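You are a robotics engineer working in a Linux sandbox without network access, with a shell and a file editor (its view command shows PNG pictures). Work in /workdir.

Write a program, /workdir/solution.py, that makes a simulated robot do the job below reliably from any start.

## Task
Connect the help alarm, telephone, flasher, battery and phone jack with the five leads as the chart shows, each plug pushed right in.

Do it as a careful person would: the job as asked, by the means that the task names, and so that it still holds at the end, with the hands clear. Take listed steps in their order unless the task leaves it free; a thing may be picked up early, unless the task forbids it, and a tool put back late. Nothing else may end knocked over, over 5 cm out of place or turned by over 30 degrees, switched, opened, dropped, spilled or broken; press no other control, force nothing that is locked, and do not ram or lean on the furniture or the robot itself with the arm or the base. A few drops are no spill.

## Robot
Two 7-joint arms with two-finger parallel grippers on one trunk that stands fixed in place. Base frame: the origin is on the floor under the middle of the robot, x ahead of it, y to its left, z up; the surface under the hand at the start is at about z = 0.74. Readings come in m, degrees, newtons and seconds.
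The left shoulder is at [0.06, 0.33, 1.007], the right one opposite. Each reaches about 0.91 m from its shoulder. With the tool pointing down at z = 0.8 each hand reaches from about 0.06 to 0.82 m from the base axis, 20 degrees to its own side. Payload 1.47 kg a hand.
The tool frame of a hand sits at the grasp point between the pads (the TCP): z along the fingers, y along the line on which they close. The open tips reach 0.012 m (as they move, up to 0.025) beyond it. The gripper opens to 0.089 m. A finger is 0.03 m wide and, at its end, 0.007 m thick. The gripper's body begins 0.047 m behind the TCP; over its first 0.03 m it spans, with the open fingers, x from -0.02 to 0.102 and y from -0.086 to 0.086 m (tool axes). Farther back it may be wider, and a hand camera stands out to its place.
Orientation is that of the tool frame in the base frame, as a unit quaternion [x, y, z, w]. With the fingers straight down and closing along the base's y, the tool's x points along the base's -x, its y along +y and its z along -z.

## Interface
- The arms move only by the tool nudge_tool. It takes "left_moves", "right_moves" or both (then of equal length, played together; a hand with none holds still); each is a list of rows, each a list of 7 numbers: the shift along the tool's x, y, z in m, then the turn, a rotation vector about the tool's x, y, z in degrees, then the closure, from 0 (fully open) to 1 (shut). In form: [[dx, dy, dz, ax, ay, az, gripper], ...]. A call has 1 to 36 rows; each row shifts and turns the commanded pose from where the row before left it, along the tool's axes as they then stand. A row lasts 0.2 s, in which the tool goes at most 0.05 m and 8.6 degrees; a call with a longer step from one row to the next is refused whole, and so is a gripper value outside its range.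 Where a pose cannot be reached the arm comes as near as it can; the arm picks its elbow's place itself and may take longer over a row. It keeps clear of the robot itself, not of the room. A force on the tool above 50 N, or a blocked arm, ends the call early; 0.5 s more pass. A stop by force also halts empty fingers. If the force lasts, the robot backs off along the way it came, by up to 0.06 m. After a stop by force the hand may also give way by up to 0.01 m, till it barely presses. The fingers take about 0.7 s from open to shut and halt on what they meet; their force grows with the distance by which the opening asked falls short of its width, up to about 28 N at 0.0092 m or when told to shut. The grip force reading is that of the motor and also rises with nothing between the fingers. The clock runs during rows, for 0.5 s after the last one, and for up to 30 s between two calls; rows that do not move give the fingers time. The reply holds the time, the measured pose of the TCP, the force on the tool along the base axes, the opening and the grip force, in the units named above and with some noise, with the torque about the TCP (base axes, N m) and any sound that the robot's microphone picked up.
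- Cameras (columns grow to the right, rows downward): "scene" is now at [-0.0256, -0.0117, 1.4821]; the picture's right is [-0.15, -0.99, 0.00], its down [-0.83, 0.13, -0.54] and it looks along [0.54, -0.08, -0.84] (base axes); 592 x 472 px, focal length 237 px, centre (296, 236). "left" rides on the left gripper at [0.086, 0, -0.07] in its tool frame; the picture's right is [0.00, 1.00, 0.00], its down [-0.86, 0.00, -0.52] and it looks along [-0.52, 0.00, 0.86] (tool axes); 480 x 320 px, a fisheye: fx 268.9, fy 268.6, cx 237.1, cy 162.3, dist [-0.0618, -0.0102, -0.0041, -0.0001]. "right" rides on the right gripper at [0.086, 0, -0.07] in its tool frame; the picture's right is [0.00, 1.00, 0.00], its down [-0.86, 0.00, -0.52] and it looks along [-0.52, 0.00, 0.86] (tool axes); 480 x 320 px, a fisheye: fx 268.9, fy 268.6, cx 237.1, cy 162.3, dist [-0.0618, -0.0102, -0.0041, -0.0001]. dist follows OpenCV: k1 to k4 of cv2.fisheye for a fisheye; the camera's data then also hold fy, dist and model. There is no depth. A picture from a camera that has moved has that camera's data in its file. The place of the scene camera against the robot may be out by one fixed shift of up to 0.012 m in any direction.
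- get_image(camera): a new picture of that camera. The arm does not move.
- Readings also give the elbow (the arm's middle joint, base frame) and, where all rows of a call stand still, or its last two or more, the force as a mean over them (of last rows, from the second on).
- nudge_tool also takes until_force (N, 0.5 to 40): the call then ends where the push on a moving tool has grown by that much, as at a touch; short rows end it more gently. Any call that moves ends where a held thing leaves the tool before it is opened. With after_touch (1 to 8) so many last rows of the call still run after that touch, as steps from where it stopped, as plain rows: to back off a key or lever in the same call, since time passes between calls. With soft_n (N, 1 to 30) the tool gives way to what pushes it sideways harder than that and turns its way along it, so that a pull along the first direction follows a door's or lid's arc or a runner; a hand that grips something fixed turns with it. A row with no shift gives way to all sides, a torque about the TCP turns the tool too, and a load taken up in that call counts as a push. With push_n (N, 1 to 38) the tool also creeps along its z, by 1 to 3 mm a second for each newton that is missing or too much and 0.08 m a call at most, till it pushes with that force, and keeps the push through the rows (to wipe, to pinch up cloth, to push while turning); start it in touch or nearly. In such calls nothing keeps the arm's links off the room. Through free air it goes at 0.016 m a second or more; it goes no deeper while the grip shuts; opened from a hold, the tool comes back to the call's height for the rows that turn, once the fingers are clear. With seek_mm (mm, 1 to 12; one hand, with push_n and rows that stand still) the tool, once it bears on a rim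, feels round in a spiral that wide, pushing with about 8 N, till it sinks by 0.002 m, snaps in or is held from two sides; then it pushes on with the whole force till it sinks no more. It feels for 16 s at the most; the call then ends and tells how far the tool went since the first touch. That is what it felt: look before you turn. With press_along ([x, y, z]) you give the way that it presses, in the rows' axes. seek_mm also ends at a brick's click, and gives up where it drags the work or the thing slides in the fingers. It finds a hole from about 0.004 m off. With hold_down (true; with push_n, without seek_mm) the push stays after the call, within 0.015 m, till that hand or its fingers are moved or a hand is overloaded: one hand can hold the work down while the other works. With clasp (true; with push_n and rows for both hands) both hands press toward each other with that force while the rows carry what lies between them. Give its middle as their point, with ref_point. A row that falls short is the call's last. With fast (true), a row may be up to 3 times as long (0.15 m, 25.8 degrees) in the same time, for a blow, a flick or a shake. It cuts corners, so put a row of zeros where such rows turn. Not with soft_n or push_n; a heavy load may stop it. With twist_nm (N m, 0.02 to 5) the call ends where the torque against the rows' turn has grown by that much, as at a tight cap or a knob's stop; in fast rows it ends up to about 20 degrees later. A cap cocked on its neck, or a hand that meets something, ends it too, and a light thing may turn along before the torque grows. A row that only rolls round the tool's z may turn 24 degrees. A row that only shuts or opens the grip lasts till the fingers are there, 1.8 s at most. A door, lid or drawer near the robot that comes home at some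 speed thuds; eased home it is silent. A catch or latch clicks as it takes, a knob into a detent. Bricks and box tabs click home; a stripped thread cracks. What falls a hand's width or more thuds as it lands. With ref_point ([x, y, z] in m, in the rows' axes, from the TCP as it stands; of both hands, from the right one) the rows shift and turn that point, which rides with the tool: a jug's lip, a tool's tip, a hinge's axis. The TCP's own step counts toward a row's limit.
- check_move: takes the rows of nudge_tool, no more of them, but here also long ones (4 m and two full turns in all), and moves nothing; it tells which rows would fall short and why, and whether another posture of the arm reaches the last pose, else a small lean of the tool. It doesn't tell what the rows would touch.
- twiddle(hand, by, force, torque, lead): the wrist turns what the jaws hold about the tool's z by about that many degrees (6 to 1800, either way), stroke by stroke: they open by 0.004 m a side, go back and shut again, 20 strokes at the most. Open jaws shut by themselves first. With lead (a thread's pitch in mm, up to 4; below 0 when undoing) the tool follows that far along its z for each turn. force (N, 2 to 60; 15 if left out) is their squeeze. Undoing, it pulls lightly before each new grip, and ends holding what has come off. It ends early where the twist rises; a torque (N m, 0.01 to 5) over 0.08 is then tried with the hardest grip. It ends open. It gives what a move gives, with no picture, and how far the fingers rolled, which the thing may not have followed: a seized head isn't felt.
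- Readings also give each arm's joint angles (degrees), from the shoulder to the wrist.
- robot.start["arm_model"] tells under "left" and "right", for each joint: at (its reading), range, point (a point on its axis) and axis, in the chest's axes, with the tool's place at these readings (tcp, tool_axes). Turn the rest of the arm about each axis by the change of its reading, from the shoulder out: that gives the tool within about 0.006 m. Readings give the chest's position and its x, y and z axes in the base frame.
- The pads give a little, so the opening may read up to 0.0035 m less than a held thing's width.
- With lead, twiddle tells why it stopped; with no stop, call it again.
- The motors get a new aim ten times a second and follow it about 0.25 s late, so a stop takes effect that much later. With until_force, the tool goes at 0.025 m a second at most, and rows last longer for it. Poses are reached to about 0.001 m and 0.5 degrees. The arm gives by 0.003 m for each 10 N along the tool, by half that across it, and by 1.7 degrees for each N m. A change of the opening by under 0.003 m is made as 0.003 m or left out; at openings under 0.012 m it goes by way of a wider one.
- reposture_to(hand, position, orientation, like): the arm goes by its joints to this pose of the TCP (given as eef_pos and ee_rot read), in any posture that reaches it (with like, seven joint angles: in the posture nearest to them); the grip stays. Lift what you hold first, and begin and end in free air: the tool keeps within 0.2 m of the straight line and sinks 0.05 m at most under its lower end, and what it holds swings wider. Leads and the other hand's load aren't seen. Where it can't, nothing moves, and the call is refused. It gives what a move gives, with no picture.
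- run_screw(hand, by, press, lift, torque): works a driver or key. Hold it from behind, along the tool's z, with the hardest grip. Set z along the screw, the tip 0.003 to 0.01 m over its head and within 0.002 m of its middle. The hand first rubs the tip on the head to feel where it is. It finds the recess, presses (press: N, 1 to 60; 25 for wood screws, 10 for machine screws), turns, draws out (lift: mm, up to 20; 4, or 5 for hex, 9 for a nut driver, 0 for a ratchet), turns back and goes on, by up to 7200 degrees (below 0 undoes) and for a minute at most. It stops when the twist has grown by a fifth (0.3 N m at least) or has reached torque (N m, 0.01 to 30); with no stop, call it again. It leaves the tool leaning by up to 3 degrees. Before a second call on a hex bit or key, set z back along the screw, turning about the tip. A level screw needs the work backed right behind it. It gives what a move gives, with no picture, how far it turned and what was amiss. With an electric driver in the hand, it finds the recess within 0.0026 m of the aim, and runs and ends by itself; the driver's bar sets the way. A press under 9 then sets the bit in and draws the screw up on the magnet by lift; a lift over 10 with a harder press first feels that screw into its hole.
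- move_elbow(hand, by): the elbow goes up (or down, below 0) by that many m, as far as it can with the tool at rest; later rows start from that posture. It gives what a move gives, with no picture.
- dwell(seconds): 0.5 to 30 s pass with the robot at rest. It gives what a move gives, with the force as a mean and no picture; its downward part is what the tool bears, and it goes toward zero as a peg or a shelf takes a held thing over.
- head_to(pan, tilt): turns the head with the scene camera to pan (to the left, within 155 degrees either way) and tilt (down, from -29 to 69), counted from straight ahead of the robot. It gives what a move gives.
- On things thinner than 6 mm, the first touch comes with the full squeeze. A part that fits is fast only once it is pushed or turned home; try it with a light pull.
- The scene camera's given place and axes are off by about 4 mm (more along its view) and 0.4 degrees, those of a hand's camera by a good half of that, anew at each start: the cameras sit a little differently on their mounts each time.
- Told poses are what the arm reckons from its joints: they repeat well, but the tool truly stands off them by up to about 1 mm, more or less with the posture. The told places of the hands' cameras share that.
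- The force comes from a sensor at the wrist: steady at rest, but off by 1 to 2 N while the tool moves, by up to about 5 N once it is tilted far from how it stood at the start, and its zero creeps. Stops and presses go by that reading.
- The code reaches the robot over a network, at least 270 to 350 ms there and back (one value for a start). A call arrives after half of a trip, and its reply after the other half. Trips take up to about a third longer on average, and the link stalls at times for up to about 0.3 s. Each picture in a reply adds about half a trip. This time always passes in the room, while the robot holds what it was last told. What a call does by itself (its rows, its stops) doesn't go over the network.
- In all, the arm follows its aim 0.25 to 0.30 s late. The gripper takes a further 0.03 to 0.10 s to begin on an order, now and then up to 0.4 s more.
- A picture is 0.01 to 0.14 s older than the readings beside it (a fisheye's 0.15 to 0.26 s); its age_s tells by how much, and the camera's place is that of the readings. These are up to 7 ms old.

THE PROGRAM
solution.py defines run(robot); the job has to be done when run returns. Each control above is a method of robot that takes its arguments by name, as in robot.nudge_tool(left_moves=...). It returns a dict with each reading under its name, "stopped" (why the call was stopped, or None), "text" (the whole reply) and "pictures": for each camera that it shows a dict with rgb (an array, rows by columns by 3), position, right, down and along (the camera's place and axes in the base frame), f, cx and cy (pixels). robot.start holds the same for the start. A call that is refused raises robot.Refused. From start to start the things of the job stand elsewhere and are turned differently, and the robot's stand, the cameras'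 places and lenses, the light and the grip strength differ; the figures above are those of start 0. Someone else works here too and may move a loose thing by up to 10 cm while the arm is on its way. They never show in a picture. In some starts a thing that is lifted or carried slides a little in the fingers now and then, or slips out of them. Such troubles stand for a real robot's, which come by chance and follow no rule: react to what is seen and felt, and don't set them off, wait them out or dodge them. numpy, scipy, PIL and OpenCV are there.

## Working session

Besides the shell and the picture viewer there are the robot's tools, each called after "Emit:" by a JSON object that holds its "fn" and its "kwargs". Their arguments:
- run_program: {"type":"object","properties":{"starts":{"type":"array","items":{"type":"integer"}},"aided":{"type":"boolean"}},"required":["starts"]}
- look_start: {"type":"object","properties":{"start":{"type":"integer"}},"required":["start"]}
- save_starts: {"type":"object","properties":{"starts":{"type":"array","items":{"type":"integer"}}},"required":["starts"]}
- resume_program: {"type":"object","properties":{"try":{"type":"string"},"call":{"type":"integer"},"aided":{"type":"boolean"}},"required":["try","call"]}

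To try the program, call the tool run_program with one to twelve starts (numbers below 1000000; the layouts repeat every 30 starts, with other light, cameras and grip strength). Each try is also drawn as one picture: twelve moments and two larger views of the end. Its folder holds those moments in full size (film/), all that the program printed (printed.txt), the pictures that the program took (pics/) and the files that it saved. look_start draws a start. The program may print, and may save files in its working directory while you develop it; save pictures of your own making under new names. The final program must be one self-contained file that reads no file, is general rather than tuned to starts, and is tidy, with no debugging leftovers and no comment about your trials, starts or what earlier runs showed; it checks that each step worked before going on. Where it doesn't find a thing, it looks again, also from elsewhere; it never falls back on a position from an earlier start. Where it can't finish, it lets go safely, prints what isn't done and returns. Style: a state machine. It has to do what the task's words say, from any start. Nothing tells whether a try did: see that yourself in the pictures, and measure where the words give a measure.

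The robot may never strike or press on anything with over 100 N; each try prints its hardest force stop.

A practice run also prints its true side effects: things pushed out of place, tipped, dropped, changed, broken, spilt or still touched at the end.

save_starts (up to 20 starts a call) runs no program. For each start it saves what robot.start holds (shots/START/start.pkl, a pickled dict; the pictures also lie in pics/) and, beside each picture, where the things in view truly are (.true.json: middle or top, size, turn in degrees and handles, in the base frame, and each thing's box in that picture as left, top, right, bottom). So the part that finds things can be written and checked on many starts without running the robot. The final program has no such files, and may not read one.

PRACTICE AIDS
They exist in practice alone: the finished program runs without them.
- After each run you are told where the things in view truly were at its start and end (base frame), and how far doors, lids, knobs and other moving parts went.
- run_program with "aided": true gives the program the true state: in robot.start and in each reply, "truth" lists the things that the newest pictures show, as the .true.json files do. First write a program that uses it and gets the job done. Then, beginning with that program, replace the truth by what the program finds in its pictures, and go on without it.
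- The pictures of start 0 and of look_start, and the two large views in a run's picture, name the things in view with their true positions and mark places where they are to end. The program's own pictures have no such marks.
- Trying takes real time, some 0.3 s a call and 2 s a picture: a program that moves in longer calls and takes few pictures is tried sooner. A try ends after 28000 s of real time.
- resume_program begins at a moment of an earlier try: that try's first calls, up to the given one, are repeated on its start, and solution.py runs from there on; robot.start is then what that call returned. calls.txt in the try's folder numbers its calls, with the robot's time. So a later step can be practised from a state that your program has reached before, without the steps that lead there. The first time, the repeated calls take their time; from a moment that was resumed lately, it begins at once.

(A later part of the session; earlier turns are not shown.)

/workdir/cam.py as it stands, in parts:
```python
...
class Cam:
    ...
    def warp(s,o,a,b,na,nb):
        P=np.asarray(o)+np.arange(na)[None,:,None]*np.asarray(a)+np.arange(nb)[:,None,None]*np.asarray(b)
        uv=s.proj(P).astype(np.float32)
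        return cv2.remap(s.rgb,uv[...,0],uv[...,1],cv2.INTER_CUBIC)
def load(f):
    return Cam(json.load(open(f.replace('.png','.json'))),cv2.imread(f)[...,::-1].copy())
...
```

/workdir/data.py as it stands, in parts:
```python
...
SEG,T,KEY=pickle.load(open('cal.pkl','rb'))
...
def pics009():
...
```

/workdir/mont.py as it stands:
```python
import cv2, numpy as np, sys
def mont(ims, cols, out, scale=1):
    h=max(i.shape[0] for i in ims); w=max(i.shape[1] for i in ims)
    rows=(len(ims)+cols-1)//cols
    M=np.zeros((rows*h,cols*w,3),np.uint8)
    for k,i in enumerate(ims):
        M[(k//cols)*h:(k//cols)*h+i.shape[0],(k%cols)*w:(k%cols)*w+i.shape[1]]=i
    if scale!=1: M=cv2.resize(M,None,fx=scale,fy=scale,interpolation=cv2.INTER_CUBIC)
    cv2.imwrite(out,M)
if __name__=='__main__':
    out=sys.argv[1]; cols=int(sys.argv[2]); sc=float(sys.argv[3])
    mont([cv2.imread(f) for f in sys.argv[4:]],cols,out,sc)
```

View /workdir/v/m.png

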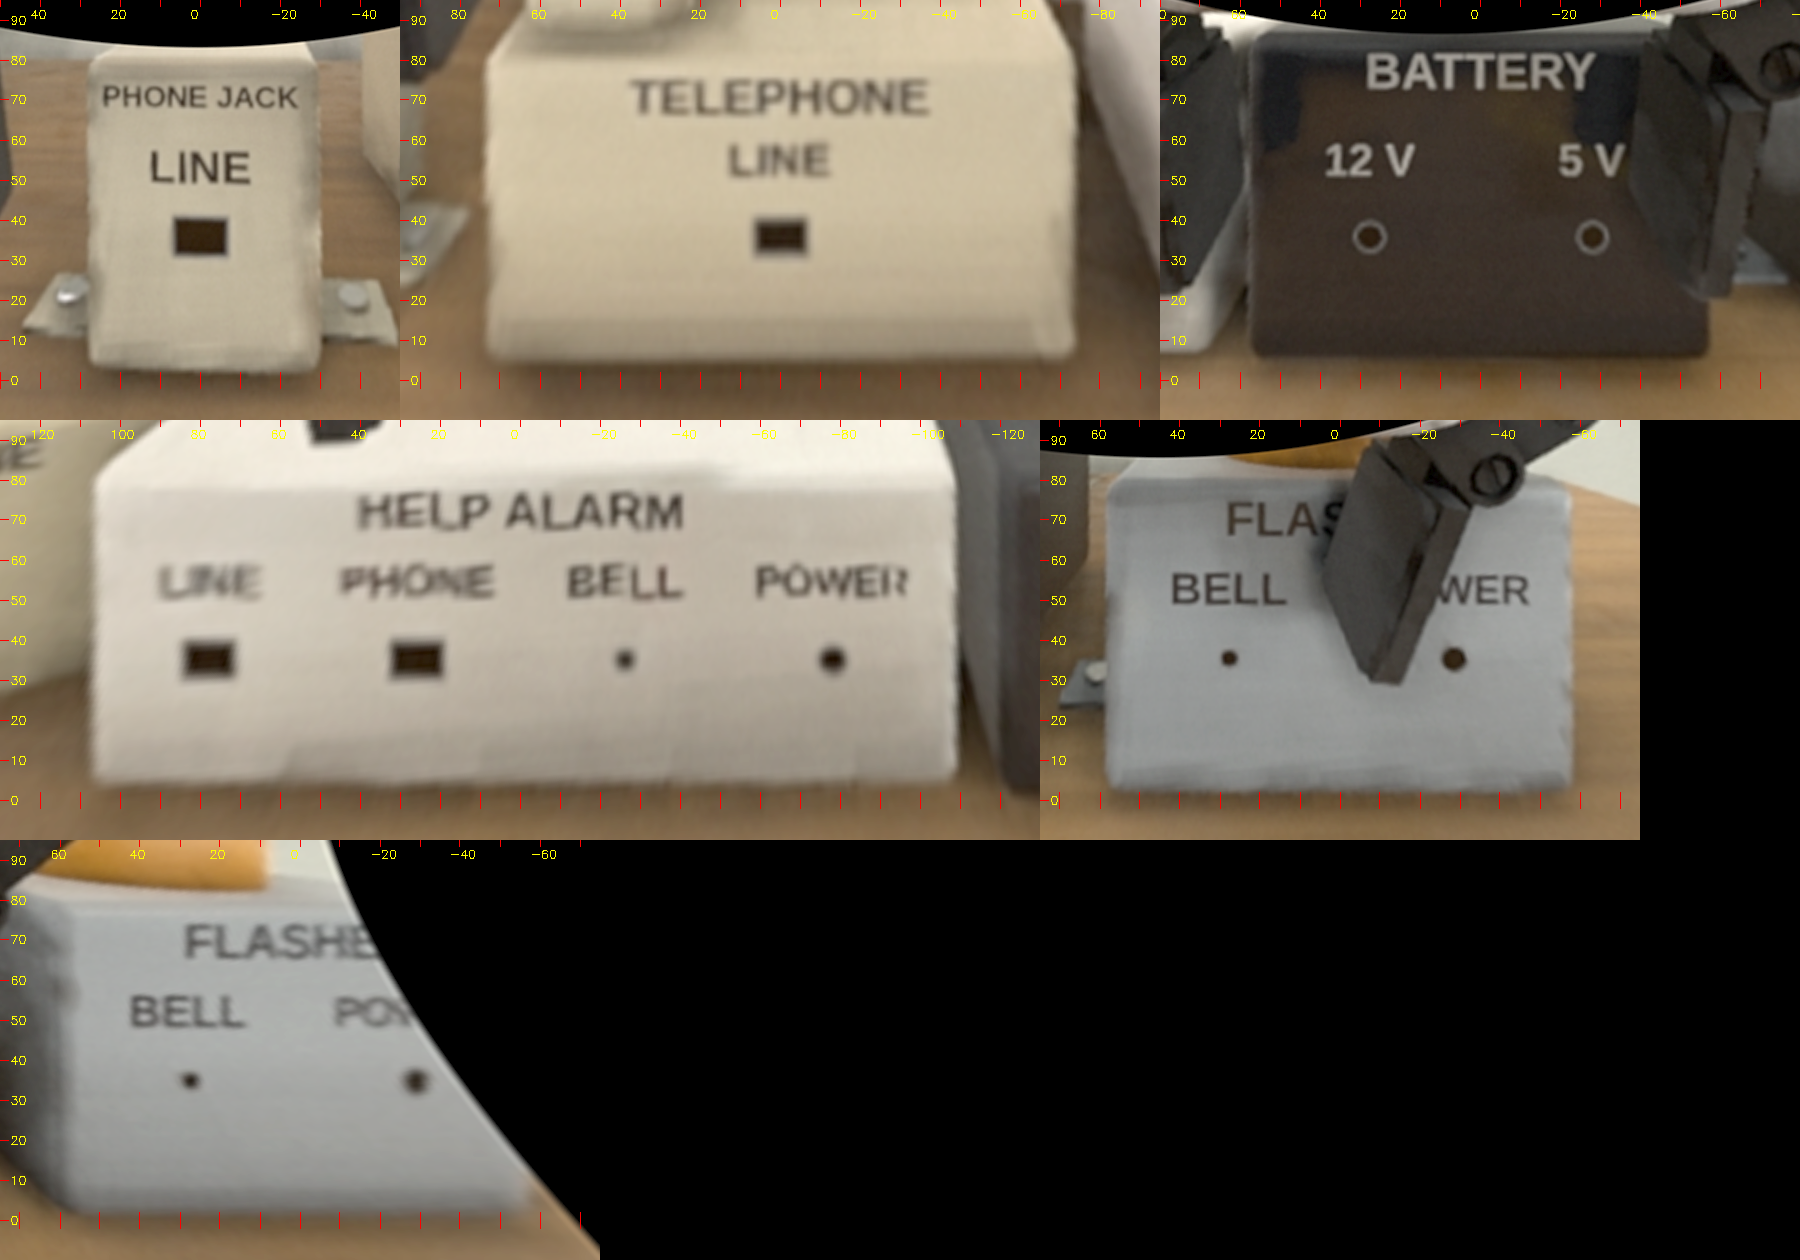

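```bash
cd /workdir; mkdir -p src; cat > src/a_head.py <<'E'
"""Wire up the help station: five leads, ten plugs, each pushed right into its socket.

All poses are in the robot's base frame, in metres; angles are in degrees. A flat pose is
(x, y, yaw), where yaw is the way in which a plug points or is pushed into a device's face.
"""
from collections import namedtuple
from dataclasses import dataclass

import cv2
import numpy as np
from scipy.spatial.transform import Rotation

# --------------------------------------------------------------------------- the things

TABLE = 0.740
PLUG_AXIS = 0.0065      # height of a lying plug's axis over the table
SOCKET_AXIS = 0.036     # height of every socket over the table
BODY = 0.026            # length of a plug's body

Kind = namedtuple("Kind", "width nose hole keyed")
FLAT = Kind(width=0.015, nose=0.0125, hole=(0.013, 0.009), keyed=True)
PIN = Kind(width=0.013, nose=0.014, hole=(0.004, 0.004), keyed=False)
BARREL = Kind(width=0.013, nose=0.010, hole=(0.006, 0.006), keyed=False)

# A face's lettering is given by its width and the heights of its foot and head.
Socket = namedtuple("Socket", "side kind label")
Device = namedtuple("Device", "shade width depth height foot title labels sockets loose")
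DEVICES = {
    "help alarm": Device("white", 0.216, 0.13, 0.089, 0.005, (0.081, 0.068, 0.0765), (0.0505, 0.059), {
        "LINE": Socket(0.078, FLAT, 0.025), "PHONE": Socket(0.026, FLAT, 0.038),
        "BELL": Socket(-0.026, PIN, 0.029), "POWER": Socket(-0.078, BARREL, 0.038)}, True),
    "telephone": Device("beige", 0.146, 0.15, 0.109, 0.0055, (0.074, 0.0665, 0.075), (0.0505, 0.059), {
        "LINE": Socket(0.0, FLAT, 0.025)}, True),
    "battery": Device("charcoal", 0.114, 0.16, 0.087, 0.006, (0.057, 0.0725, 0.082), (0.051, 0.059), {
        "12 V": Socket(0.028, BARREL, 0.022), "5 V": Socket(-0.028, BARREL, 0.016)}, True),
    "flasher": Device("slate", 0.116, 0.10, 0.125, 0.002, (0.054, 0.066, 0.0745), (0.049, 0.057), {
        "BELL": Socket(0.028, PIN, 0.029), "POWER": Socket(-0.028, BARREL, 0.038)}, False),
    "phone jack": Device("beige", 0.057, 0.06, 0.080, 0.0025, (0.049, 0.068, 0.0735), (0.049, 0.0575), {
        "LINE": Socket(0.0, FLAT, 0.025)}, False),
}

# The chart: the two sockets that each lead joins.
CHART = {
    "red": (("help alarm", "POWER"), ("battery", "12 V")),
    "black": (("battery", "5 V"), ("flasher", "POWER")),
    "blue": (("help alarm", "PHONE"), ("telephone", "LINE")),
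    "grey": (("help alarm", "LINE"), ("phone jack", "LINE")),
    "yellow": (("help alarm", "BELL"), ("flasher", "BELL")),
}

# Brightness, warmth and greenness against the table's wood (log ratios): middle and reach.
SHADES = {
    "red": ((-0.15, 0.45, -0.50), (0.70, 0.70, 0.28)),
    "yellow": ((0.27, 0.62, 0.42), (0.70, 0.70, 0.23)),
    "blue": ((0.05, -1.62, -0.12), (0.80, 0.65, 0.30)),
    "grey": ((0.47, -0.75, -0.07), (0.45, 0.36, 0.20)),
    "black": ((-0.62, -0.62, -0.08), (0.60, 0.36, 0.20)),
    "beige": ((0.33, -0.37, -0.02), (0.55, 0.16, 0.08)),
    "white": ((0.47, -0.56, -0.06), (0.55, 0.15, 0.08)),
    "slate": ((0.15, -0.78, -0.06), (0.55, 0.20, 0.10)),
    "charcoal": ((-1.05, -0.40, -0.09), (0.55, 0.45, 0.20)),
}

UP = np.array([0.0, 0.0, 1.0])


def kind_of(colour):
    device, label = CHART[colour][0]
    return DEVICES[device].sockets[label].kind


def ahead(yaw):
    return np.array([np.cos(np.radians(yaw)), np.sin(np.radians(yaw)), 0.0])


def leftward(yaw):
    return ahead(yaw + 90)


def wrap(angle):
    return (angle + 180) % 360 - 180


def place(poses, points):
    """Base coordinates of points (forward, left, height over the table) of things at flat poses."""
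    poses, points = np.asarray(poses, float)[..., None, :], np.atleast_2d(points)
    cos, sin = np.cos(np.radians(poses[..., 2])), np.sin(np.radians(poses[..., 2]))
    x = poses[..., 0] + cos * points[:, 0] - sin * points[:, 1]
    y = poses[..., 1] + sin * points[:, 0] + cos * points[:, 1]
    return np.stack([x, y, np.broadcast_to(TABLE + points[:, 2], x.shape)], -1)


def spot(pose, forward=0.0, left=0.0, height=0.0):
    return place(pose, (forward, left, height))[0]


def local(pose, points):
    """Forward and left coordinates of points as seen from a flat pose."""
    offset = np.asarray(points)[..., :2] - np.asarray(pose)[:2]
    return offset @ np.array([ahead(pose[2])[:2], leftward(pose[2])[:2]]).T


def lattice(*axes):
    return np.stack(np.meshgrid(*axes, indexing="ij"), -1).reshape(-1, len(axes)).astype(float)


def span(low, high, step):
    return np.linspace(low, high, max(2, int(round(abs(high - low) / step)) + 1))


def ramp(values, low, high):
    return np.clip((values - low) / (high - low), 0, 1)

E
cat > src/b_vision.py <<'E'

# --------------------------------------------------------------------------- seeing

CAMERA_PLACE = np.array([0.0853, 0.0001, -0.0711])
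CAMERA_AXES = np.array([[0, -0.8561, -0.5168], [1, 0, 0], [0, -0.5168, 0.8561]])

# Outline of an open finger in the tool frame (mm): ends of each edge, and a point inside it.
FINGER_EDGES = [
    ((10.9, 44.4, 9.7), (-10.5, 44.4, 9.6), 8), ((-14.0, 44.4, 5.0), (-14.0, 44.4, -20.8), 10),
    ((15, 53.0, -11.4), (15, 53.1, -25.6), 7), ((15, 52.1, 5.9), (15, 52.1, -3.3), 4),
    ((15, 47.0, 9.9), (15, 49.5, 9.7), 3), ((15, 63.2, -43.0), (15, 67.3, -47.2), 4),
    ((15, 56.5, -30.9), (15, 58.5, -31.2), 3),
]
FINGER_MIDDLE = (6, 44.4, -8)
LINK_MIDDLE = (15, 56, -44)


def fisheye(picture, rays):
    """Pixels at which a hand camera sees rays given in its own axes."""
    radius = np.hypot(rays[..., 0], rays[..., 1]) + 1e-9
    angle = np.minimum(np.arctan2(radius, rays[..., 2]), 1.35)
    square = angle * angle
    k1, k2, k3, k4 = picture["dist"]
    scale = angle * (1 + square * (k1 + square * (k2 + square * (k3 + square * k4)))) / radius
    return np.stack([picture["cx"] + picture["f"] * scale * rays[..., 0],
                     picture["cy"] + picture["fy"] * scale * rays[..., 1]], -1)


def sample(image, pixels):
    """Values of a float image at an array (rows, columns, 2) of pixels; zero outside it."""
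    pixels = pixels.astype(np.float32)
    return np.vstack([cv2.remap(image, pixels[i:i + 20000], None, cv2.INTER_LINEAR)
                      for i in range(0, len(pixels), 20000)])


def blur(image, sigma):
    return cv2.GaussianBlur(image.astype(np.float32), (0, 0), sigma)


def camera_mount(picture):
    """Where the camera truly sits in the tool frame, from the outline of the open fingers."""
    def pixels(points):
        return fisheye(picture, (points - CAMERA_PLACE) @ CAMERA_AXES)

    points, normals = [], []
    for start, end, count in FINGER_EDGES:
        for mirror in np.array([[1e-3, 1e-3, 1e-3], [1e-3, -1e-3, 1e-3]]):
            edge = np.linspace(start, end, count) * mirror
            along = pixels(edge[-1]) - pixels(edge[0])
            normal = along[::-1] * [1, -1] / np.linalg.norm(along)
            inside = pixels(mirror * (LINK_MIDDLE if start[2] < -30 else FINGER_MIDDLE))
            points.append(edge)
            normals += [normal * np.sign((pixels(edge).mean(0) - inside) @ normal)] * count
    points, normals = np.vstack(points), np.array(normals)
    grey = blur(np.sqrt(picture["rgb"].mean(2)), 1.0)
    best = np.zeros(4)      # the camera's shift, and how far blur has swollen the outline
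    for step, reach in ((1e-3, 11), (4e-4, 2), (1.5e-4, 2), (5e-5, 2)):
        steps = np.arange(-reach, reach + 1) * step
        tries = best + lattice(steps, steps, steps, steps * 1000 if reach == 2 else [0])
        outline = pixels(points - tries[:, None, :3]) + normals * tries[:, None, 3:]
        contrast = sample(grey, outline + 1.5 * normals) - sample(grey, outline - 1.5 * normals)
        scores = np.tanh(contrast / 4).mean(1)
        best = tries[scores.argmax()]
    return CAMERA_PLACE + best[:3], scores.max()


def finger_reach(opening):
    """How far the finger tips stand beyond the TCP."""
    return np.interp(opening, [0.03, 0.053, 0.072, 0.089], [0.025, 0.022, 0.018, 0.012])


class View:
    """A hand camera's picture with its true place, turned into maps that patterns are read from."""

    def __init__(self, picture, tcp, mount, opening):
        self.picture = picture
        self.axes = np.array([picture["right"], picture["down"], picture["along"]], float).T
        tool = self.axes @ CAMERA_AXES.T
        self.position = tcp + tool @ mount
        rows, columns = np.indices(picture["rgb"].shape[:2])
        self.seen = (np.hypot(columns - picture["cx"], rows - picture["cy"]) < 243).astype(np.float32)
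        tip, half = finger_reach(opening), opening / 2
        for side in (-1, 1):
            pad = lattice([-0.016, 0.016], [half - 0.0005, half + 0.010], [tip - 0.04, tip])
            link = np.vstack([lattice([-0.016, 0.016], [half + 0.001, half + 0.020], [tip - 0.039]),
                              lattice([-0.016, 0.020], [0.008 + half / 2, 0.050 + half / 1.5], [-0.047])])
            for part in (pad, link):
                self.hide(tcp + (part * [1, side, 1]) @ tool.T)
        self.tone = self.against_wood()
        self.maps = {}

    def against_wood(self):
        """Brightness, warmth and greenness of each pixel against those of the wood near it."""
        red, green, blue = np.log(blur(self.picture["rgb"], 0.7) + 4).transpose(2, 0, 1)
        tone = np.dstack([(red + green + blue) / 3, red - blue, green - (red + blue) / 2])
        wood = np.array([4.3, 0.73, 0.08])
        for reach in ((1.2, 0.28, 0.09), (0.8, 0.15, 0.06), (0.8, 0.15, 0.06)):
            bare = (np.abs(tone - wood) < reach).all(2) & (self.seen > 0)
            if bare.any():
                wood = np.median(tone[bare], 0)
        near = (blur(tone * bare[..., None], 18) + 0.03 * wood) / (blur(bare, 18) + 0.03)[..., None]
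        return (tone - near).astype(np.float32)

    def project(self, points):
        return fisheye(self.picture, (points - self.position) @ self.axes)

    def hide(self, corners):
        """Leave out what the convex body with these corners covers."""
        ends = np.array([(a, b) for a in corners for b in corners])
        edges = np.linspace(ends[:, 0], ends[:, 1], 7).reshape(-1, 3)
        if (((edges - self.position) @ self.axes)[:, 2] > 0).any():
            cv2.fillConvexPoly(self.seen, cv2.convexHull(np.round(self.project(edges)).astype(np.int32)), 0)

    def map(self, name):
        """For each pixel, how well (0 to 1) it answers to the name."""
        if name not in self.maps:
            self.maps[name] = self.make_map(name).astype(np.float32)
        return self.maps[name]

    def make_map(self, name):
        if name.startswith("not "):
            return 1 - self.map(name[4:])
        if name in SHADES:
            middle, reach = SHADES[name]
            return 1 / (1 + (((self.tone - middle) / reach) ** 2).sum(2) ** 2)
        if name == "wood":
            tint = np.hypot(self.tone[..., 1], 1.5 * self.tone[..., 2])
            return ramp(tint, 0.36, 0.10) * ramp(self.tone[..., 0], -1.0, -0.55)
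        grey = blur(self.picture["rgb"].mean(2), 0.7)
        disc = cv2.getStructuringElement(cv2.MORPH_ELLIPSE, (19, 19))
        if name == "dark print":
            ground = cv2.morphologyEx(grey, cv2.MORPH_CLOSE, disc)
            return ramp((ground - grey) / (ground + 10), 0.04, 0.6)
        ground = cv2.morphologyEx(grey, cv2.MORPH_OPEN, disc)
        return ramp((grey - ground) / (ground + 25), 0.06, 0.8)

    def read(self, name, points):
        """The map's values at rows of points, and how far each point is in sight."""
        pixels = self.project(points)
        seen = sample(self.seen, pixels)
        return sample(self.map(name), pixels) * seen, seen

    def score(self, pattern, poses, needed=0.7):
        """How well a pattern fits at each pose; a part of it that is mostly out of sight counts less."""
        total = 0
        for name, points, weight in pattern:
            values, seen = self.read(name, place(poses, points))
            total = total + weight * values.sum(1) / np.maximum(seen.sum(1), needed * len(points))
        return total

    def refine(self, pattern, pose, levels, needed=0.7):
        """Climb to the best fit near a pose; each level gives a shift, a turn and their multiples."""
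        for shift, turn, count in levels:
            steps = np.arange(-count, count + 1)
            moves = lattice(steps * shift, steps * shift, steps * turn)
            poses = np.column_stack([place(pose, moves)[:, :2], pose[2] + moves[:, 2]])
            scores = self.score(pattern, poses, needed)
            pose = poses[scores.argmax()]
        return pose, scores.max()


# --------------------------------------------------------------------------- finding devices

def on_face(sides, heights):
    return lattice([0], sides, heights)


def oval(side, width, height, square):
    """Points on an outline round a socket's middle."""
    angles = np.radians(np.arange(0, 360, 22.5))
    rim = np.column_stack([np.cos(angles), np.sin(angles)])
    if square:
        rim /= np.abs(rim).max(1, keepdims=True)
    rim = rim * (width / 2, height / 2) + (side, SOCKET_AXIS)
    return np.column_stack([np.zeros(len(rim)), rim])


def socket_pattern(device, sockets, weight):
    """Dark holes in a light face, or light rings on a dark one."""
    def outlines(*margins):
        return np.vstack([oval(s.side, s.kind.hole[0] + 2 * m, s.kind.hole[1] + 2 * m, s.kind.keyed)
                          for s in sockets for m in margins])

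    if device.shade == "charcoal":
        return [("light print", outlines(0.0006), 2 * weight),
                ("light print", outlines(-0.002, 0.003), -2 * weight)]
    return [("dark print", outlines(-0.0007), weight), ("dark print", outlines(0.0012), -weight)]


def face_pattern(device, margin, taken=()):
    """A device's front: its colour over the wood, its lettering and its free sockets."""
    ink = "light print" if device.shade == "charcoal" else "dark print"
    half = device.width / 2 - margin - 0.002
    sides = span(-half, half, device.width / 24)
    words = [(0.0, *device.title)] + [(s.side, s.label, *device.labels) for s in device.sockets.values()]
    letters, borders = [], []
    for side, width, foot, head in words:
        across = span(side - width / 2 + 0.001, side + width / 2 - 0.001, 0.002 + margin / 2)
        upright = span(foot + 0.001, head - 0.001, 0.003)
        letters.append(on_face(across, upright))
        borders += [on_face(across, [foot - 0.003]), on_face(across[::2], [head + 0.003]),
                    on_face([side - width / 2 - 0.003, side + width / 2 + 0.003], np.repeat(upright, 2))]
    pattern = [("wood", on_face(sides, [device.foot - margin]), 0.5),
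               ("not wood", on_face(sides, [device.foot + margin]), 0.5),
               (ink, np.vstack(letters), 1.5), (ink, np.vstack(borders), -1.5)]
    free = [socket for label, socket in device.sockets.items() if label not in taken]
    return pattern + (socket_pattern(device, free, 1.0) if free else [])


def block_pattern(device):
    """A face of the right colour and width that stands on the wood."""
    half = device.width / 2
    sides = span(-half + 0.006, half - 0.006, device.width / 10)
    return [("wood", on_face(sides, [-0.012]), 0.5),
            (device.shade, on_face(sides, [0.014, 0.026, 0.045, 0.063]), 1.5),
            (device.shade, on_face([-half - 0.012, half + 0.012], [0.006, 0.012]), -0.5)]


def box(pose, forward, left, height):
    return place(pose, lattice(forward, left, height))


def device_box(name, pose, margin=0.0):
    device = DEVICES[name]
    half = device.width / 2 + margin + (0 if device.loose else 0.018)
    return box(pose, [-margin, device.depth], [-half, half], [0, device.height])


def fit_face(view, name, pose, taken=(), needed=0.7):
    """The exact pose of a face that is known to within a centimetre, and the fit's score."""
    device = DEVICES[name]
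    pose, _ = view.refine(face_pattern(device, 0.005, taken), pose, [(0.003, 2.5, 4), (0.0015, 1.2, 2)], needed)
    return view.refine(face_pattern(device, 0.002, taken), pose,
                       [(0.0008, 0.6, 3), (0.0003, 0.3, 2), (0.00012, 0.12, 2)], needed)


def find_face(view, name, taken=(), others=()):
    """Search a whole view for a device's face, away from the faces at the other poses."""
    device = DEVICES[name]
    cells = lattice(span(0.33, 0.95, 0.005), span(-0.65, 0.70, 0.008), [0])
    scores = view.score([("wood", on_face([-0.01, 0.01], [-0.012]), 0.5),
                         (device.shade, on_face([-0.015, 0.015], [0.014, 0.026]), 0.5)], cells)
    for other in others:
        scores[np.linalg.norm(cells[:, :2] - other[:2], axis=1) < 0.075] = 0
    cells = cells[np.argsort(-scores)[:500]]
    poses = (cells[:, None] + lattice([0], [0], span(-54, 54, 6))).reshape(-1, 3)
    block = block_pattern(device)
    scores = view.score(block, poses)
    best = None, -1.0
    for _ in range(3):
        guess = poses[scores.argmax()]
        scores[np.linalg.norm(poses[:, :2] - guess[:2], axis=1) < 0.015] = -1
        pose, score = fit_face(view, name, guess, taken)
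        score = min(score, 1.5) + view.score(block, pose[None])[0] + score / 10
        if score > best[1]:
            best = pose, score
    return best


# --------------------------------------------------------------------------- finding plugs

def on_plug(forward, left):
    return lattice(forward, left, [PLUG_AXIS])


def plug_pattern(colour):
    """A thick stretch of the lead's colour with the thin boot and cord on one end only."""
    other = "not " + colour
    cord = lattice(span(-0.036, -0.026, 0.005), [0], [0.004])
    beyond = span(0.020, 0.030, 0.005) + (0.011 if colour == "grey" else 0)
    return [(colour, on_plug(span(-0.011, 0.011, 0.0037), [-0.004, 0, 0.004]), 0.36),
            (colour, on_plug([-0.021, -0.017], [0]), 0.08),
            ("not wood", cord, 0.08),
            (other, on_plug(span(-0.010, 0.010, 0.005), [-0.013, 0.013]), 0.18),
            (other, on_plug([-0.030, -0.025, -0.020], [-0.0075, 0.0075]), 0.12),
            (other, on_plug(beyond, [-0.003, 0, 0.003]), 0.10),
            ("wood", on_plug([-0.03, 0, 0.03], [-0.022, 0.022]), 0.08)]


def outline_pattern(colour, view, pose):
    """Points just inside and just outside the outline that a plug's body shows in this view."""
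    kind = kind_of(colour)
    slope = np.abs(local(pose, view.position)) / (view.position[2] - TABLE - PLUG_AXIS)
    end = BODY / 2 + PLUG_AXIS * slope[0] * (1 if kind.keyed else 0.6)
    half = kind.width / 2 + PLUG_AXIS * slope[1] if kind.keyed else PLUG_AXIS * np.hypot(1, slope[1])

    def ring(margin):
        points = [on_plug(span(-0.011, 0.011, 0.002), [-half - margin, half + margin]),
                  on_plug([-end - margin] * 3, [-0.0055, 0.0055]),
                  on_plug(span(-0.024, -0.018, 0.002), [-0.003 - margin, 0.003 + margin])]
        if colour != "grey":
            points.append(on_plug([end + margin], span(-0.005, 0.005, 0.002)))
        return np.vstack(points)

    return [(colour, ring(-0.001), 0.5), ("not " + colour, ring(0.001), 0.5)]


def find_plugs(view, colour):
    """Poses of the plugs of a colour that lie in a view, each with its score, the best first."""
    xs, ys = span(0.15, 0.90, 0.003), span(-0.70, 0.70, 0.003)
    cells = lattice(xs, ys, [TABLE + PLUG_AXIS]).reshape(len(xs), len(ys), 3)
    thick = blur(view.read(colour, cells)[0], 1.3)
    thick *= ramp(blur(view.read("wood", cells)[0], 6), 0.1, 0.4)
    pattern, found = plug_pattern(colour), []
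    for _ in range(7):
        row, column = np.unravel_index(thick.argmax(), thick.shape)
        if thick[row, column] < 0.35:
            break
        cv2.circle(thick, (int(column), int(row)), 5, 0, -1)
        steps = span(-0.012, 0.012, 0.003)
        poses = lattice(xs[row] + steps, ys[column] + steps, np.arange(-180, 180, 12))
        pose = poses[view.score(pattern, poses, 0.9).argmax()]
        pose, _ = view.refine(outline_pattern(colour, view, pose), pose,
                              [(0.0012, 3, 3), (0.0005, 1.2, 2), (0.0002, 0.5, 2)])
        found.append((pose, view.score(pattern, pose[None], 0.9)[0]))
    return apart(found)


def apart(found):
    """The best of each group of finds that are the same plug."""
    kept = []
    for pose, score in sorted(found, key=lambda find: -find[1]):
        if all((np.abs(local(other, pose)) > (0.03, 0.009)).any() for other, _ in kept):
            kept.append((pose, score))
    return kept

E
cat > ev1.py <<'E'
exec(open('src/a_head.py').read()+open('src/b_vision.py').read())
import data, time, pickle, sys
np.set_printoptions(suppress=True,precision=1,linewidth=170)
D=data.pics009(); TN={'help alarm':'help alarm unit','telephone':'big button telephone','battery':'backup power pack'}
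def tface(tr,name):
    for t in tr:
        if t['name']==TN.get(name): y=t['yaw']+90; return np.r_[(np.array(t['centre'])-ahead(y)*t['size'][1]/2)[:2],y]
def mk(d):
    return View(d['pic'],d['p'],d['R'].T@(d['pic']['position']-d['p']),.089)
if __name__=='__main__':
  t0=time.time(); out={}
  for s in sorted(set(d['s'] for d in D)):
    V=[mk(d) for d in D if d['s']==s and d['pose']=='A']; tr=[d for d in D if d['s']==s][0]['truth']; got={}; line=str(s)
    for name in DEVICES:
        r=[find_face(v,name,(),list(got.values())) for v in V]; p,sc=max(r,key=lambda x:x[1]); got[name]=p; t=tface(tr,name)
        line+=' | %s %.2f %.2f '%(name[:4],r[0][1],r[1][1])+(str(np.r_[local(t,p)*1000,p[2]-t[2]]) if t is not None else str(p*[1000,1000,1]))
    print(line); out[s]=got
  print(time.time()-t0); pickle.dump(out,open('faces009.pkl','wb'))
E
python3 ev1.py
```

```text
31 | help 3.51 3.53 [547.9  23.7   5.4] | tele 3.25 2.28 [-0.3 -0.9 -0.8] | batt 1.52 3.46 [-0.6  0.7 -0.1] | flas 2.12 3.42 [ 609.7 -324.3    8.5] | phon 3.08 2.38 [505.2 386.6   8.2]
32 | help 2.72 2.67 [388.6 475.2   0.4] | tele 3.39 1.95 [-1.1 -1.2  0.3] | batt 1.69 3.32 [ 1.4  1.5 -0.2] | flas 1.63 3.16 [ 539.8 -219.6    3.8] | phon 2.55 1.99 [487.8 497.    3.3]
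33 | help 3.58 3.44 [666.   27.2 -12.7] | tele 3.38 2.88 [-4.3 -2.6 -0.4] | batt 3.25 3.45 [ 0.1 -1.3  0.3] | flas 1.86 3.43 [ 589.8 -326.9  -12.9] | phon 3.35 2.43 [746.3 374.5 -13.1]
34 | help 3.52 3.57 [660.6   5.4  -7.1] | tele 3.34 3.51 [663.2 217.9   9.2] | batt 3.39 3.40 [-0.7 -0.2  0.2] | flas 2.53 3.32 [ 594.5 -346.2   -6.7] | phon 2.05 2.50 [688.2 150.7 -69. ]
35 | help 3.35 3.55 [643.8  25.9   9.7] | tele 3.39 2.18 [ 1.1 -0.9 -0.2] | batt 2.65 3.51 [-1.6 -1.5  0.2] | flas 2.09 3.46 [ 668.1 -329.9    4.4] | phon 3.02 2.33 [615.8 389.1   3.7]
36 | help 3.52 3.60 [577.7  42.9   0. ] | tele 3.50 2.13 [-1.9 -0.8 -0.3] | batt 2.59 3.45 [-3.8 -2.   0.4] | flas 2.21 3.38 [ 556.  -309.7   -2. ] | phon 2.26 2.32 [578.6 121.5   0.1]
41 | help 2.72 2.67 [411.5 436.9  -1.5] | tele 3.37 2.57 [-0.5 -0.7 -0.4] | batt 1.22 3.47 [-0.3 -1.2  0.6] | flas 2.15 3.17 [ 560.5 -414.5    0.3] | phon 3.22 2.50 [556.8 304.1  -0. ]
49 | help 3.56 3.52 [674.8  31.5  -9.7] | tele 3.52 2.89 [734.7 230.9 -12.6] | batt 3.29 3.35 [-2.5 -1.4 -0.4] | flas 2.09 3.38 [ 610.3 -328.1  -11.9] | phon 3.28 2.11 [766.6 374.5 -12.6]
51 | help 3.60 3.59 [681.7   3.4 -11.4] | tele 3.52 3.09 [740.3 208.  -12. ] | batt 3.32 3.39 [-0.4 -1.4  0. ] | flas 2.19 3.39 [ 609.4 -348.   -12.2] | phon 3.17 2.40 [759.1 352.8 -10.8]
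56 | help 3.43 3.60 [-0.2 -0.7  0.8] | tele 3.44 3.04 [556.1 128.8  -5.9] | batt 1.42 3.26 [ 3.2 -2.   0.6] | flas 2.41 2.71 [ 507.6 -440.8   -3.7] | phon 3.21 2.36 [555.7 279.1  -4.6]
57 | help 3.45 2.52 [-0.6 -0.2  0.1] | tele 3.26 1.66 [-1.   0.9 -0.2] | batt 3.39 3.55 [612.5  14.2   7.7] | flas 2.89 3.50 [ 638.3 -138.1   12.9] | phon 2.96 1.99 [483.  564.8  12.2]
58 | help 3.47 3.57 [702.3  47.3  17. ] | tele 3.14 2.38 [-3.1 -0.8  0.3] | batt 3.02 3.56 [-0.2 -2.5  0.5] | flas 2.63 3.31 [ 765.9 -305.9   11.1] | phon 2.65 2.54 [614.8 393.3  15. ]
18.76581859588623
```

```bash
cd /workdir; cat > vis1.py <<'E'
from ev1 import *
from mont import mont
ims=[]
for s,h,nm in [(32,'left','white'),(32,'right','white'),(41,'left','white'),(34,'left','beige'),(36,'left','beige'),(56,'right','slate')]:
    d=[d for d in D if d['s']==s and d['h']==h and d['pose']=='A'][0]; v=mk(d)
    ims.append(np.ascontiguousarray(d['pic']['rgb'][...,::-1]))
    ims.append((np.dstack([v.map(nm),v.map('wood')*.6,1-v.seen])*255).astype(np.uint8))
    ims.append((np.dstack([v.map('dark print')]*3)*255).astype(np.uint8))
mont(ims,3,'v/m.png',.9)
E
python3 vis1.py
```

```text
(no output)
```

View /workdir/v/m.png

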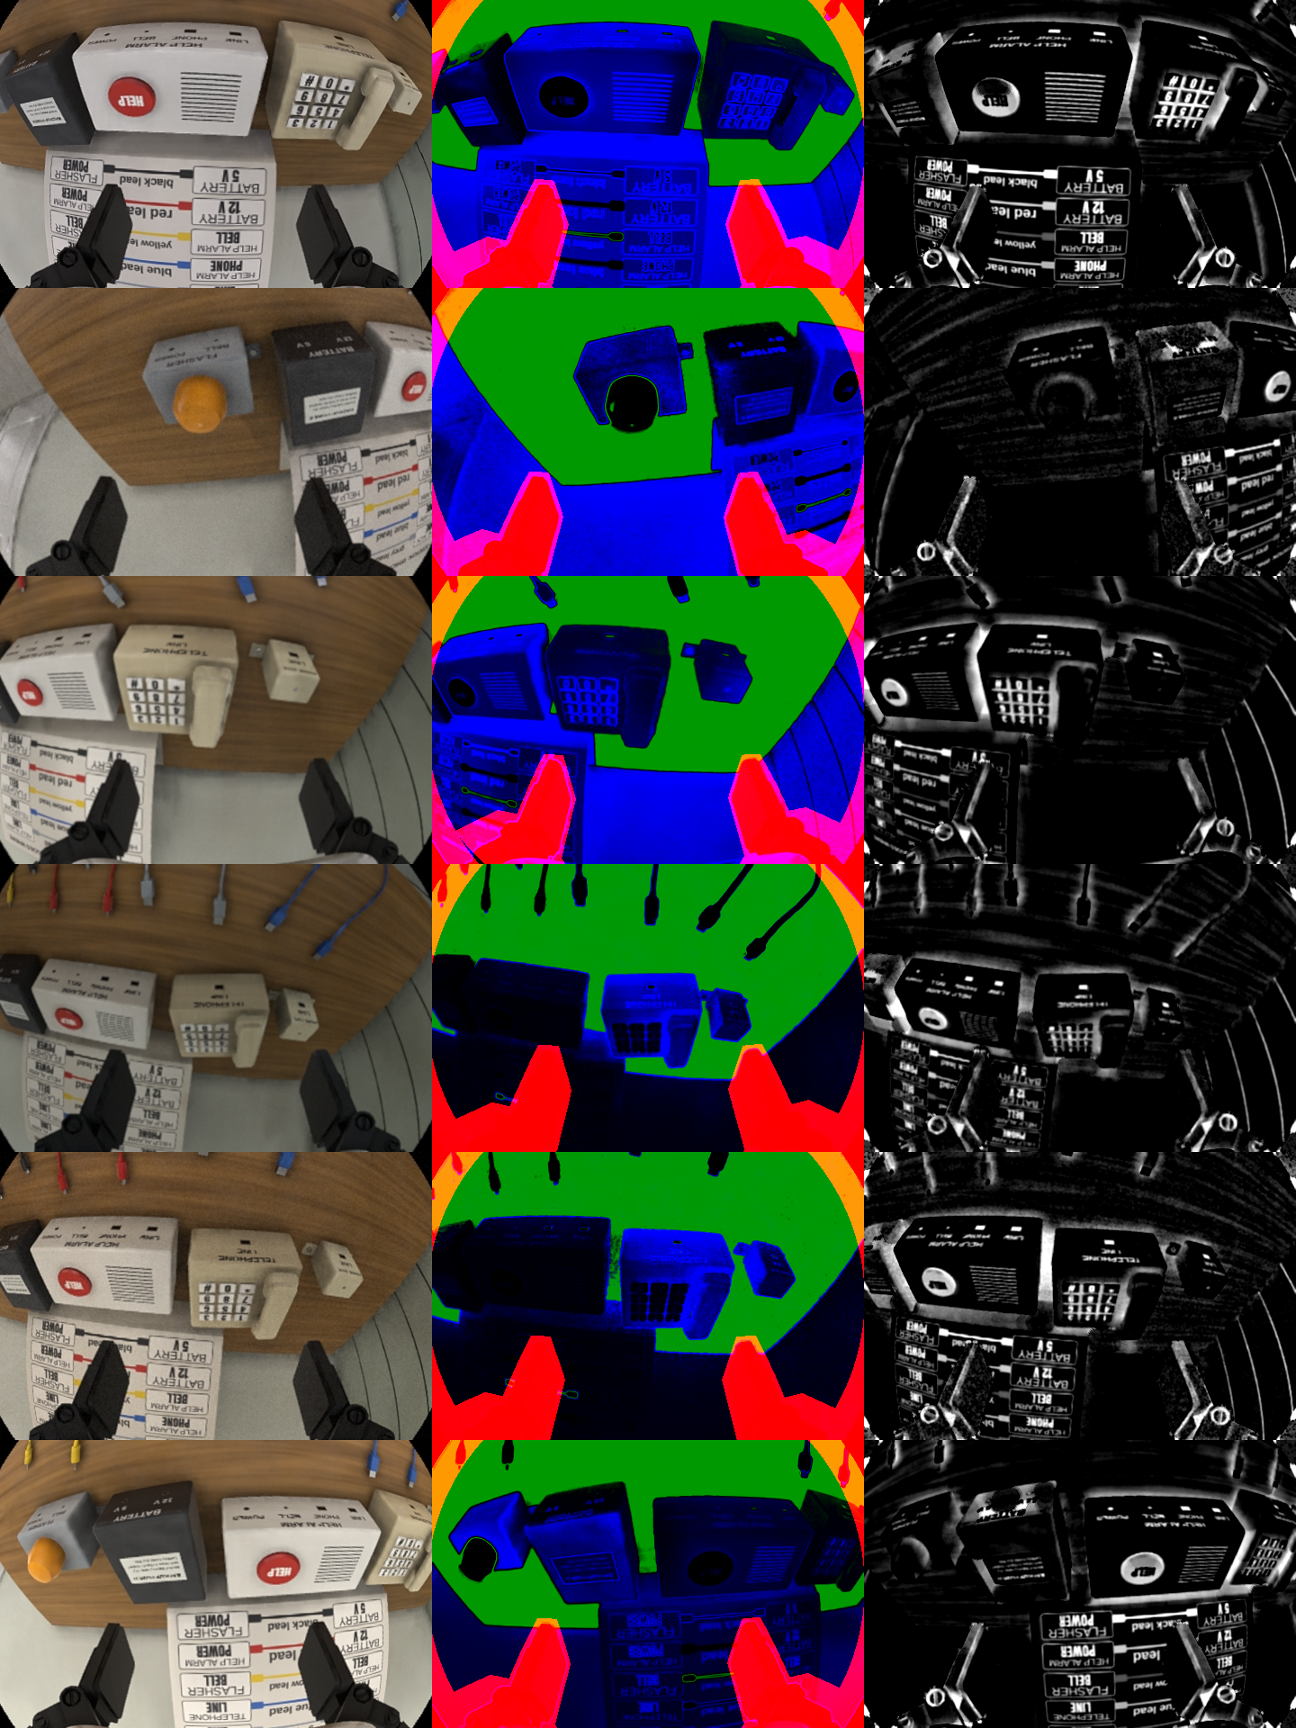

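```bash
cd /workdir; cat > tt.py <<'E'
import pickle,glob,json,numpy as np
TT={}
def add(s,tr):
    for t in tr:
        L=TT.setdefault(s%30,{}).setdefault(t['name'],[])
        if all(np.linalg.norm(np.array(t['centre'])-u['centre'])>.004 for u in L): L.append(t)
for s in range(30):
    for f in glob.glob(f'shots/{s}/pics/*.true.json'):
        tr=json.load(open(f)); add(s,tr if isinstance(tr,list) else tr['things'])
for d in glob.glob('runs/009_*'):
    for n,k,r in pickle.load(open(d+'/log.pkl','rb')): add(int(d.split('start')[1]),r.get('truth',[]))
pickle.dump(TT,open('tt.pkl','wb'))
for n in ('help alarm unit','big button telephone','backup power pack'): print(n,[s for s in range(30) if n not in TT[s]])
print([ (s,sum(len(v) for k,v in TT[s].items() if 'plug' in k)) for s in range(30)])
E
python3 tt.py; cat > vis2.py <<'E'
from ev1 import *
from mont import mont
F=pickle.load(open('faces009.pkl','rb')); ims=[]
def top(s,h,pose,name,z):
    d=[d for d in D if d['s']==s and d['h']==h and d['pose']==pose][0]; p=F[s][name]; k=.0006
    im=np.ascontiguousarray(d['cam'].warp(spot(p,.17,.12,z),-leftward(p[2])*k,-ahead(p[2])*k,400,320)[...,::-1])
    for y in range(-120,121,20): u=int((.12-y/1000)/k); cv2.putText(im,str(y),(u-8,10),0,.3,(0,255,255)); cv2.line(im,(u,12),(u,18),(0,0,255))
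    for x in range(0,170,20): v=int((.17-x/1000)/k); cv2.putText(im,str(x),(8,v+3),0,.3,(0,255,255)); cv2.line(im,(0,v),(6,v),(0,0,255))
    ims.append(im)
top(31,'left','A','help alarm',.082); top(31,'right','A','help alarm',.082); top(31,'right','A','help alarm',.089)
top(31,'left','A','telephone',.082); top(31,'left','B','telephone',.082); top(31,'right','A','battery',.087)
top(32,'right','A','flasher',.08); top(32,'right','B','flasher',.08);top(31,'right','A','flasher',.08)
top(32,'right','A','flasher',.11); top(31,'right','A','flasher',.11);top(31,'left','C','phone jack',.08)
mont(ims,3,'v/m.png',1.2)
E
python3 vis2.py
```

```text
help alarm unit [0, 1, 3, 4, 5, 6, 7, 8, 9, 10, 13, 14, 15, 16, 17, 18, 19, 20, 21, 22, 23, 24, 25, 28, 29]
big button telephone [7, 9, 10, 12, 13, 15, 16, 17, 18, 21, 23, 25, 29]
backup power pack [0, 8, 9, 12, 13, 14, 17, 20, 22, 24, 27]
[(0, 10), (1, 10), (2, 10), (3, 10), (4, 10), (5, 10), (6, 10), (7, 10), (8, 10), (9, 10), (10, 10), (11, 10), (12, 10), (13, 10), (14, 10), (15, 10), (16, 10), (17, 10), (18, 10), (19, 10), (20, 10), (21, 10), (22, 10), (23, 10), (24, 10), (25, 10), (26, 10), (27, 10), (28, 10), (29, 10)]
```

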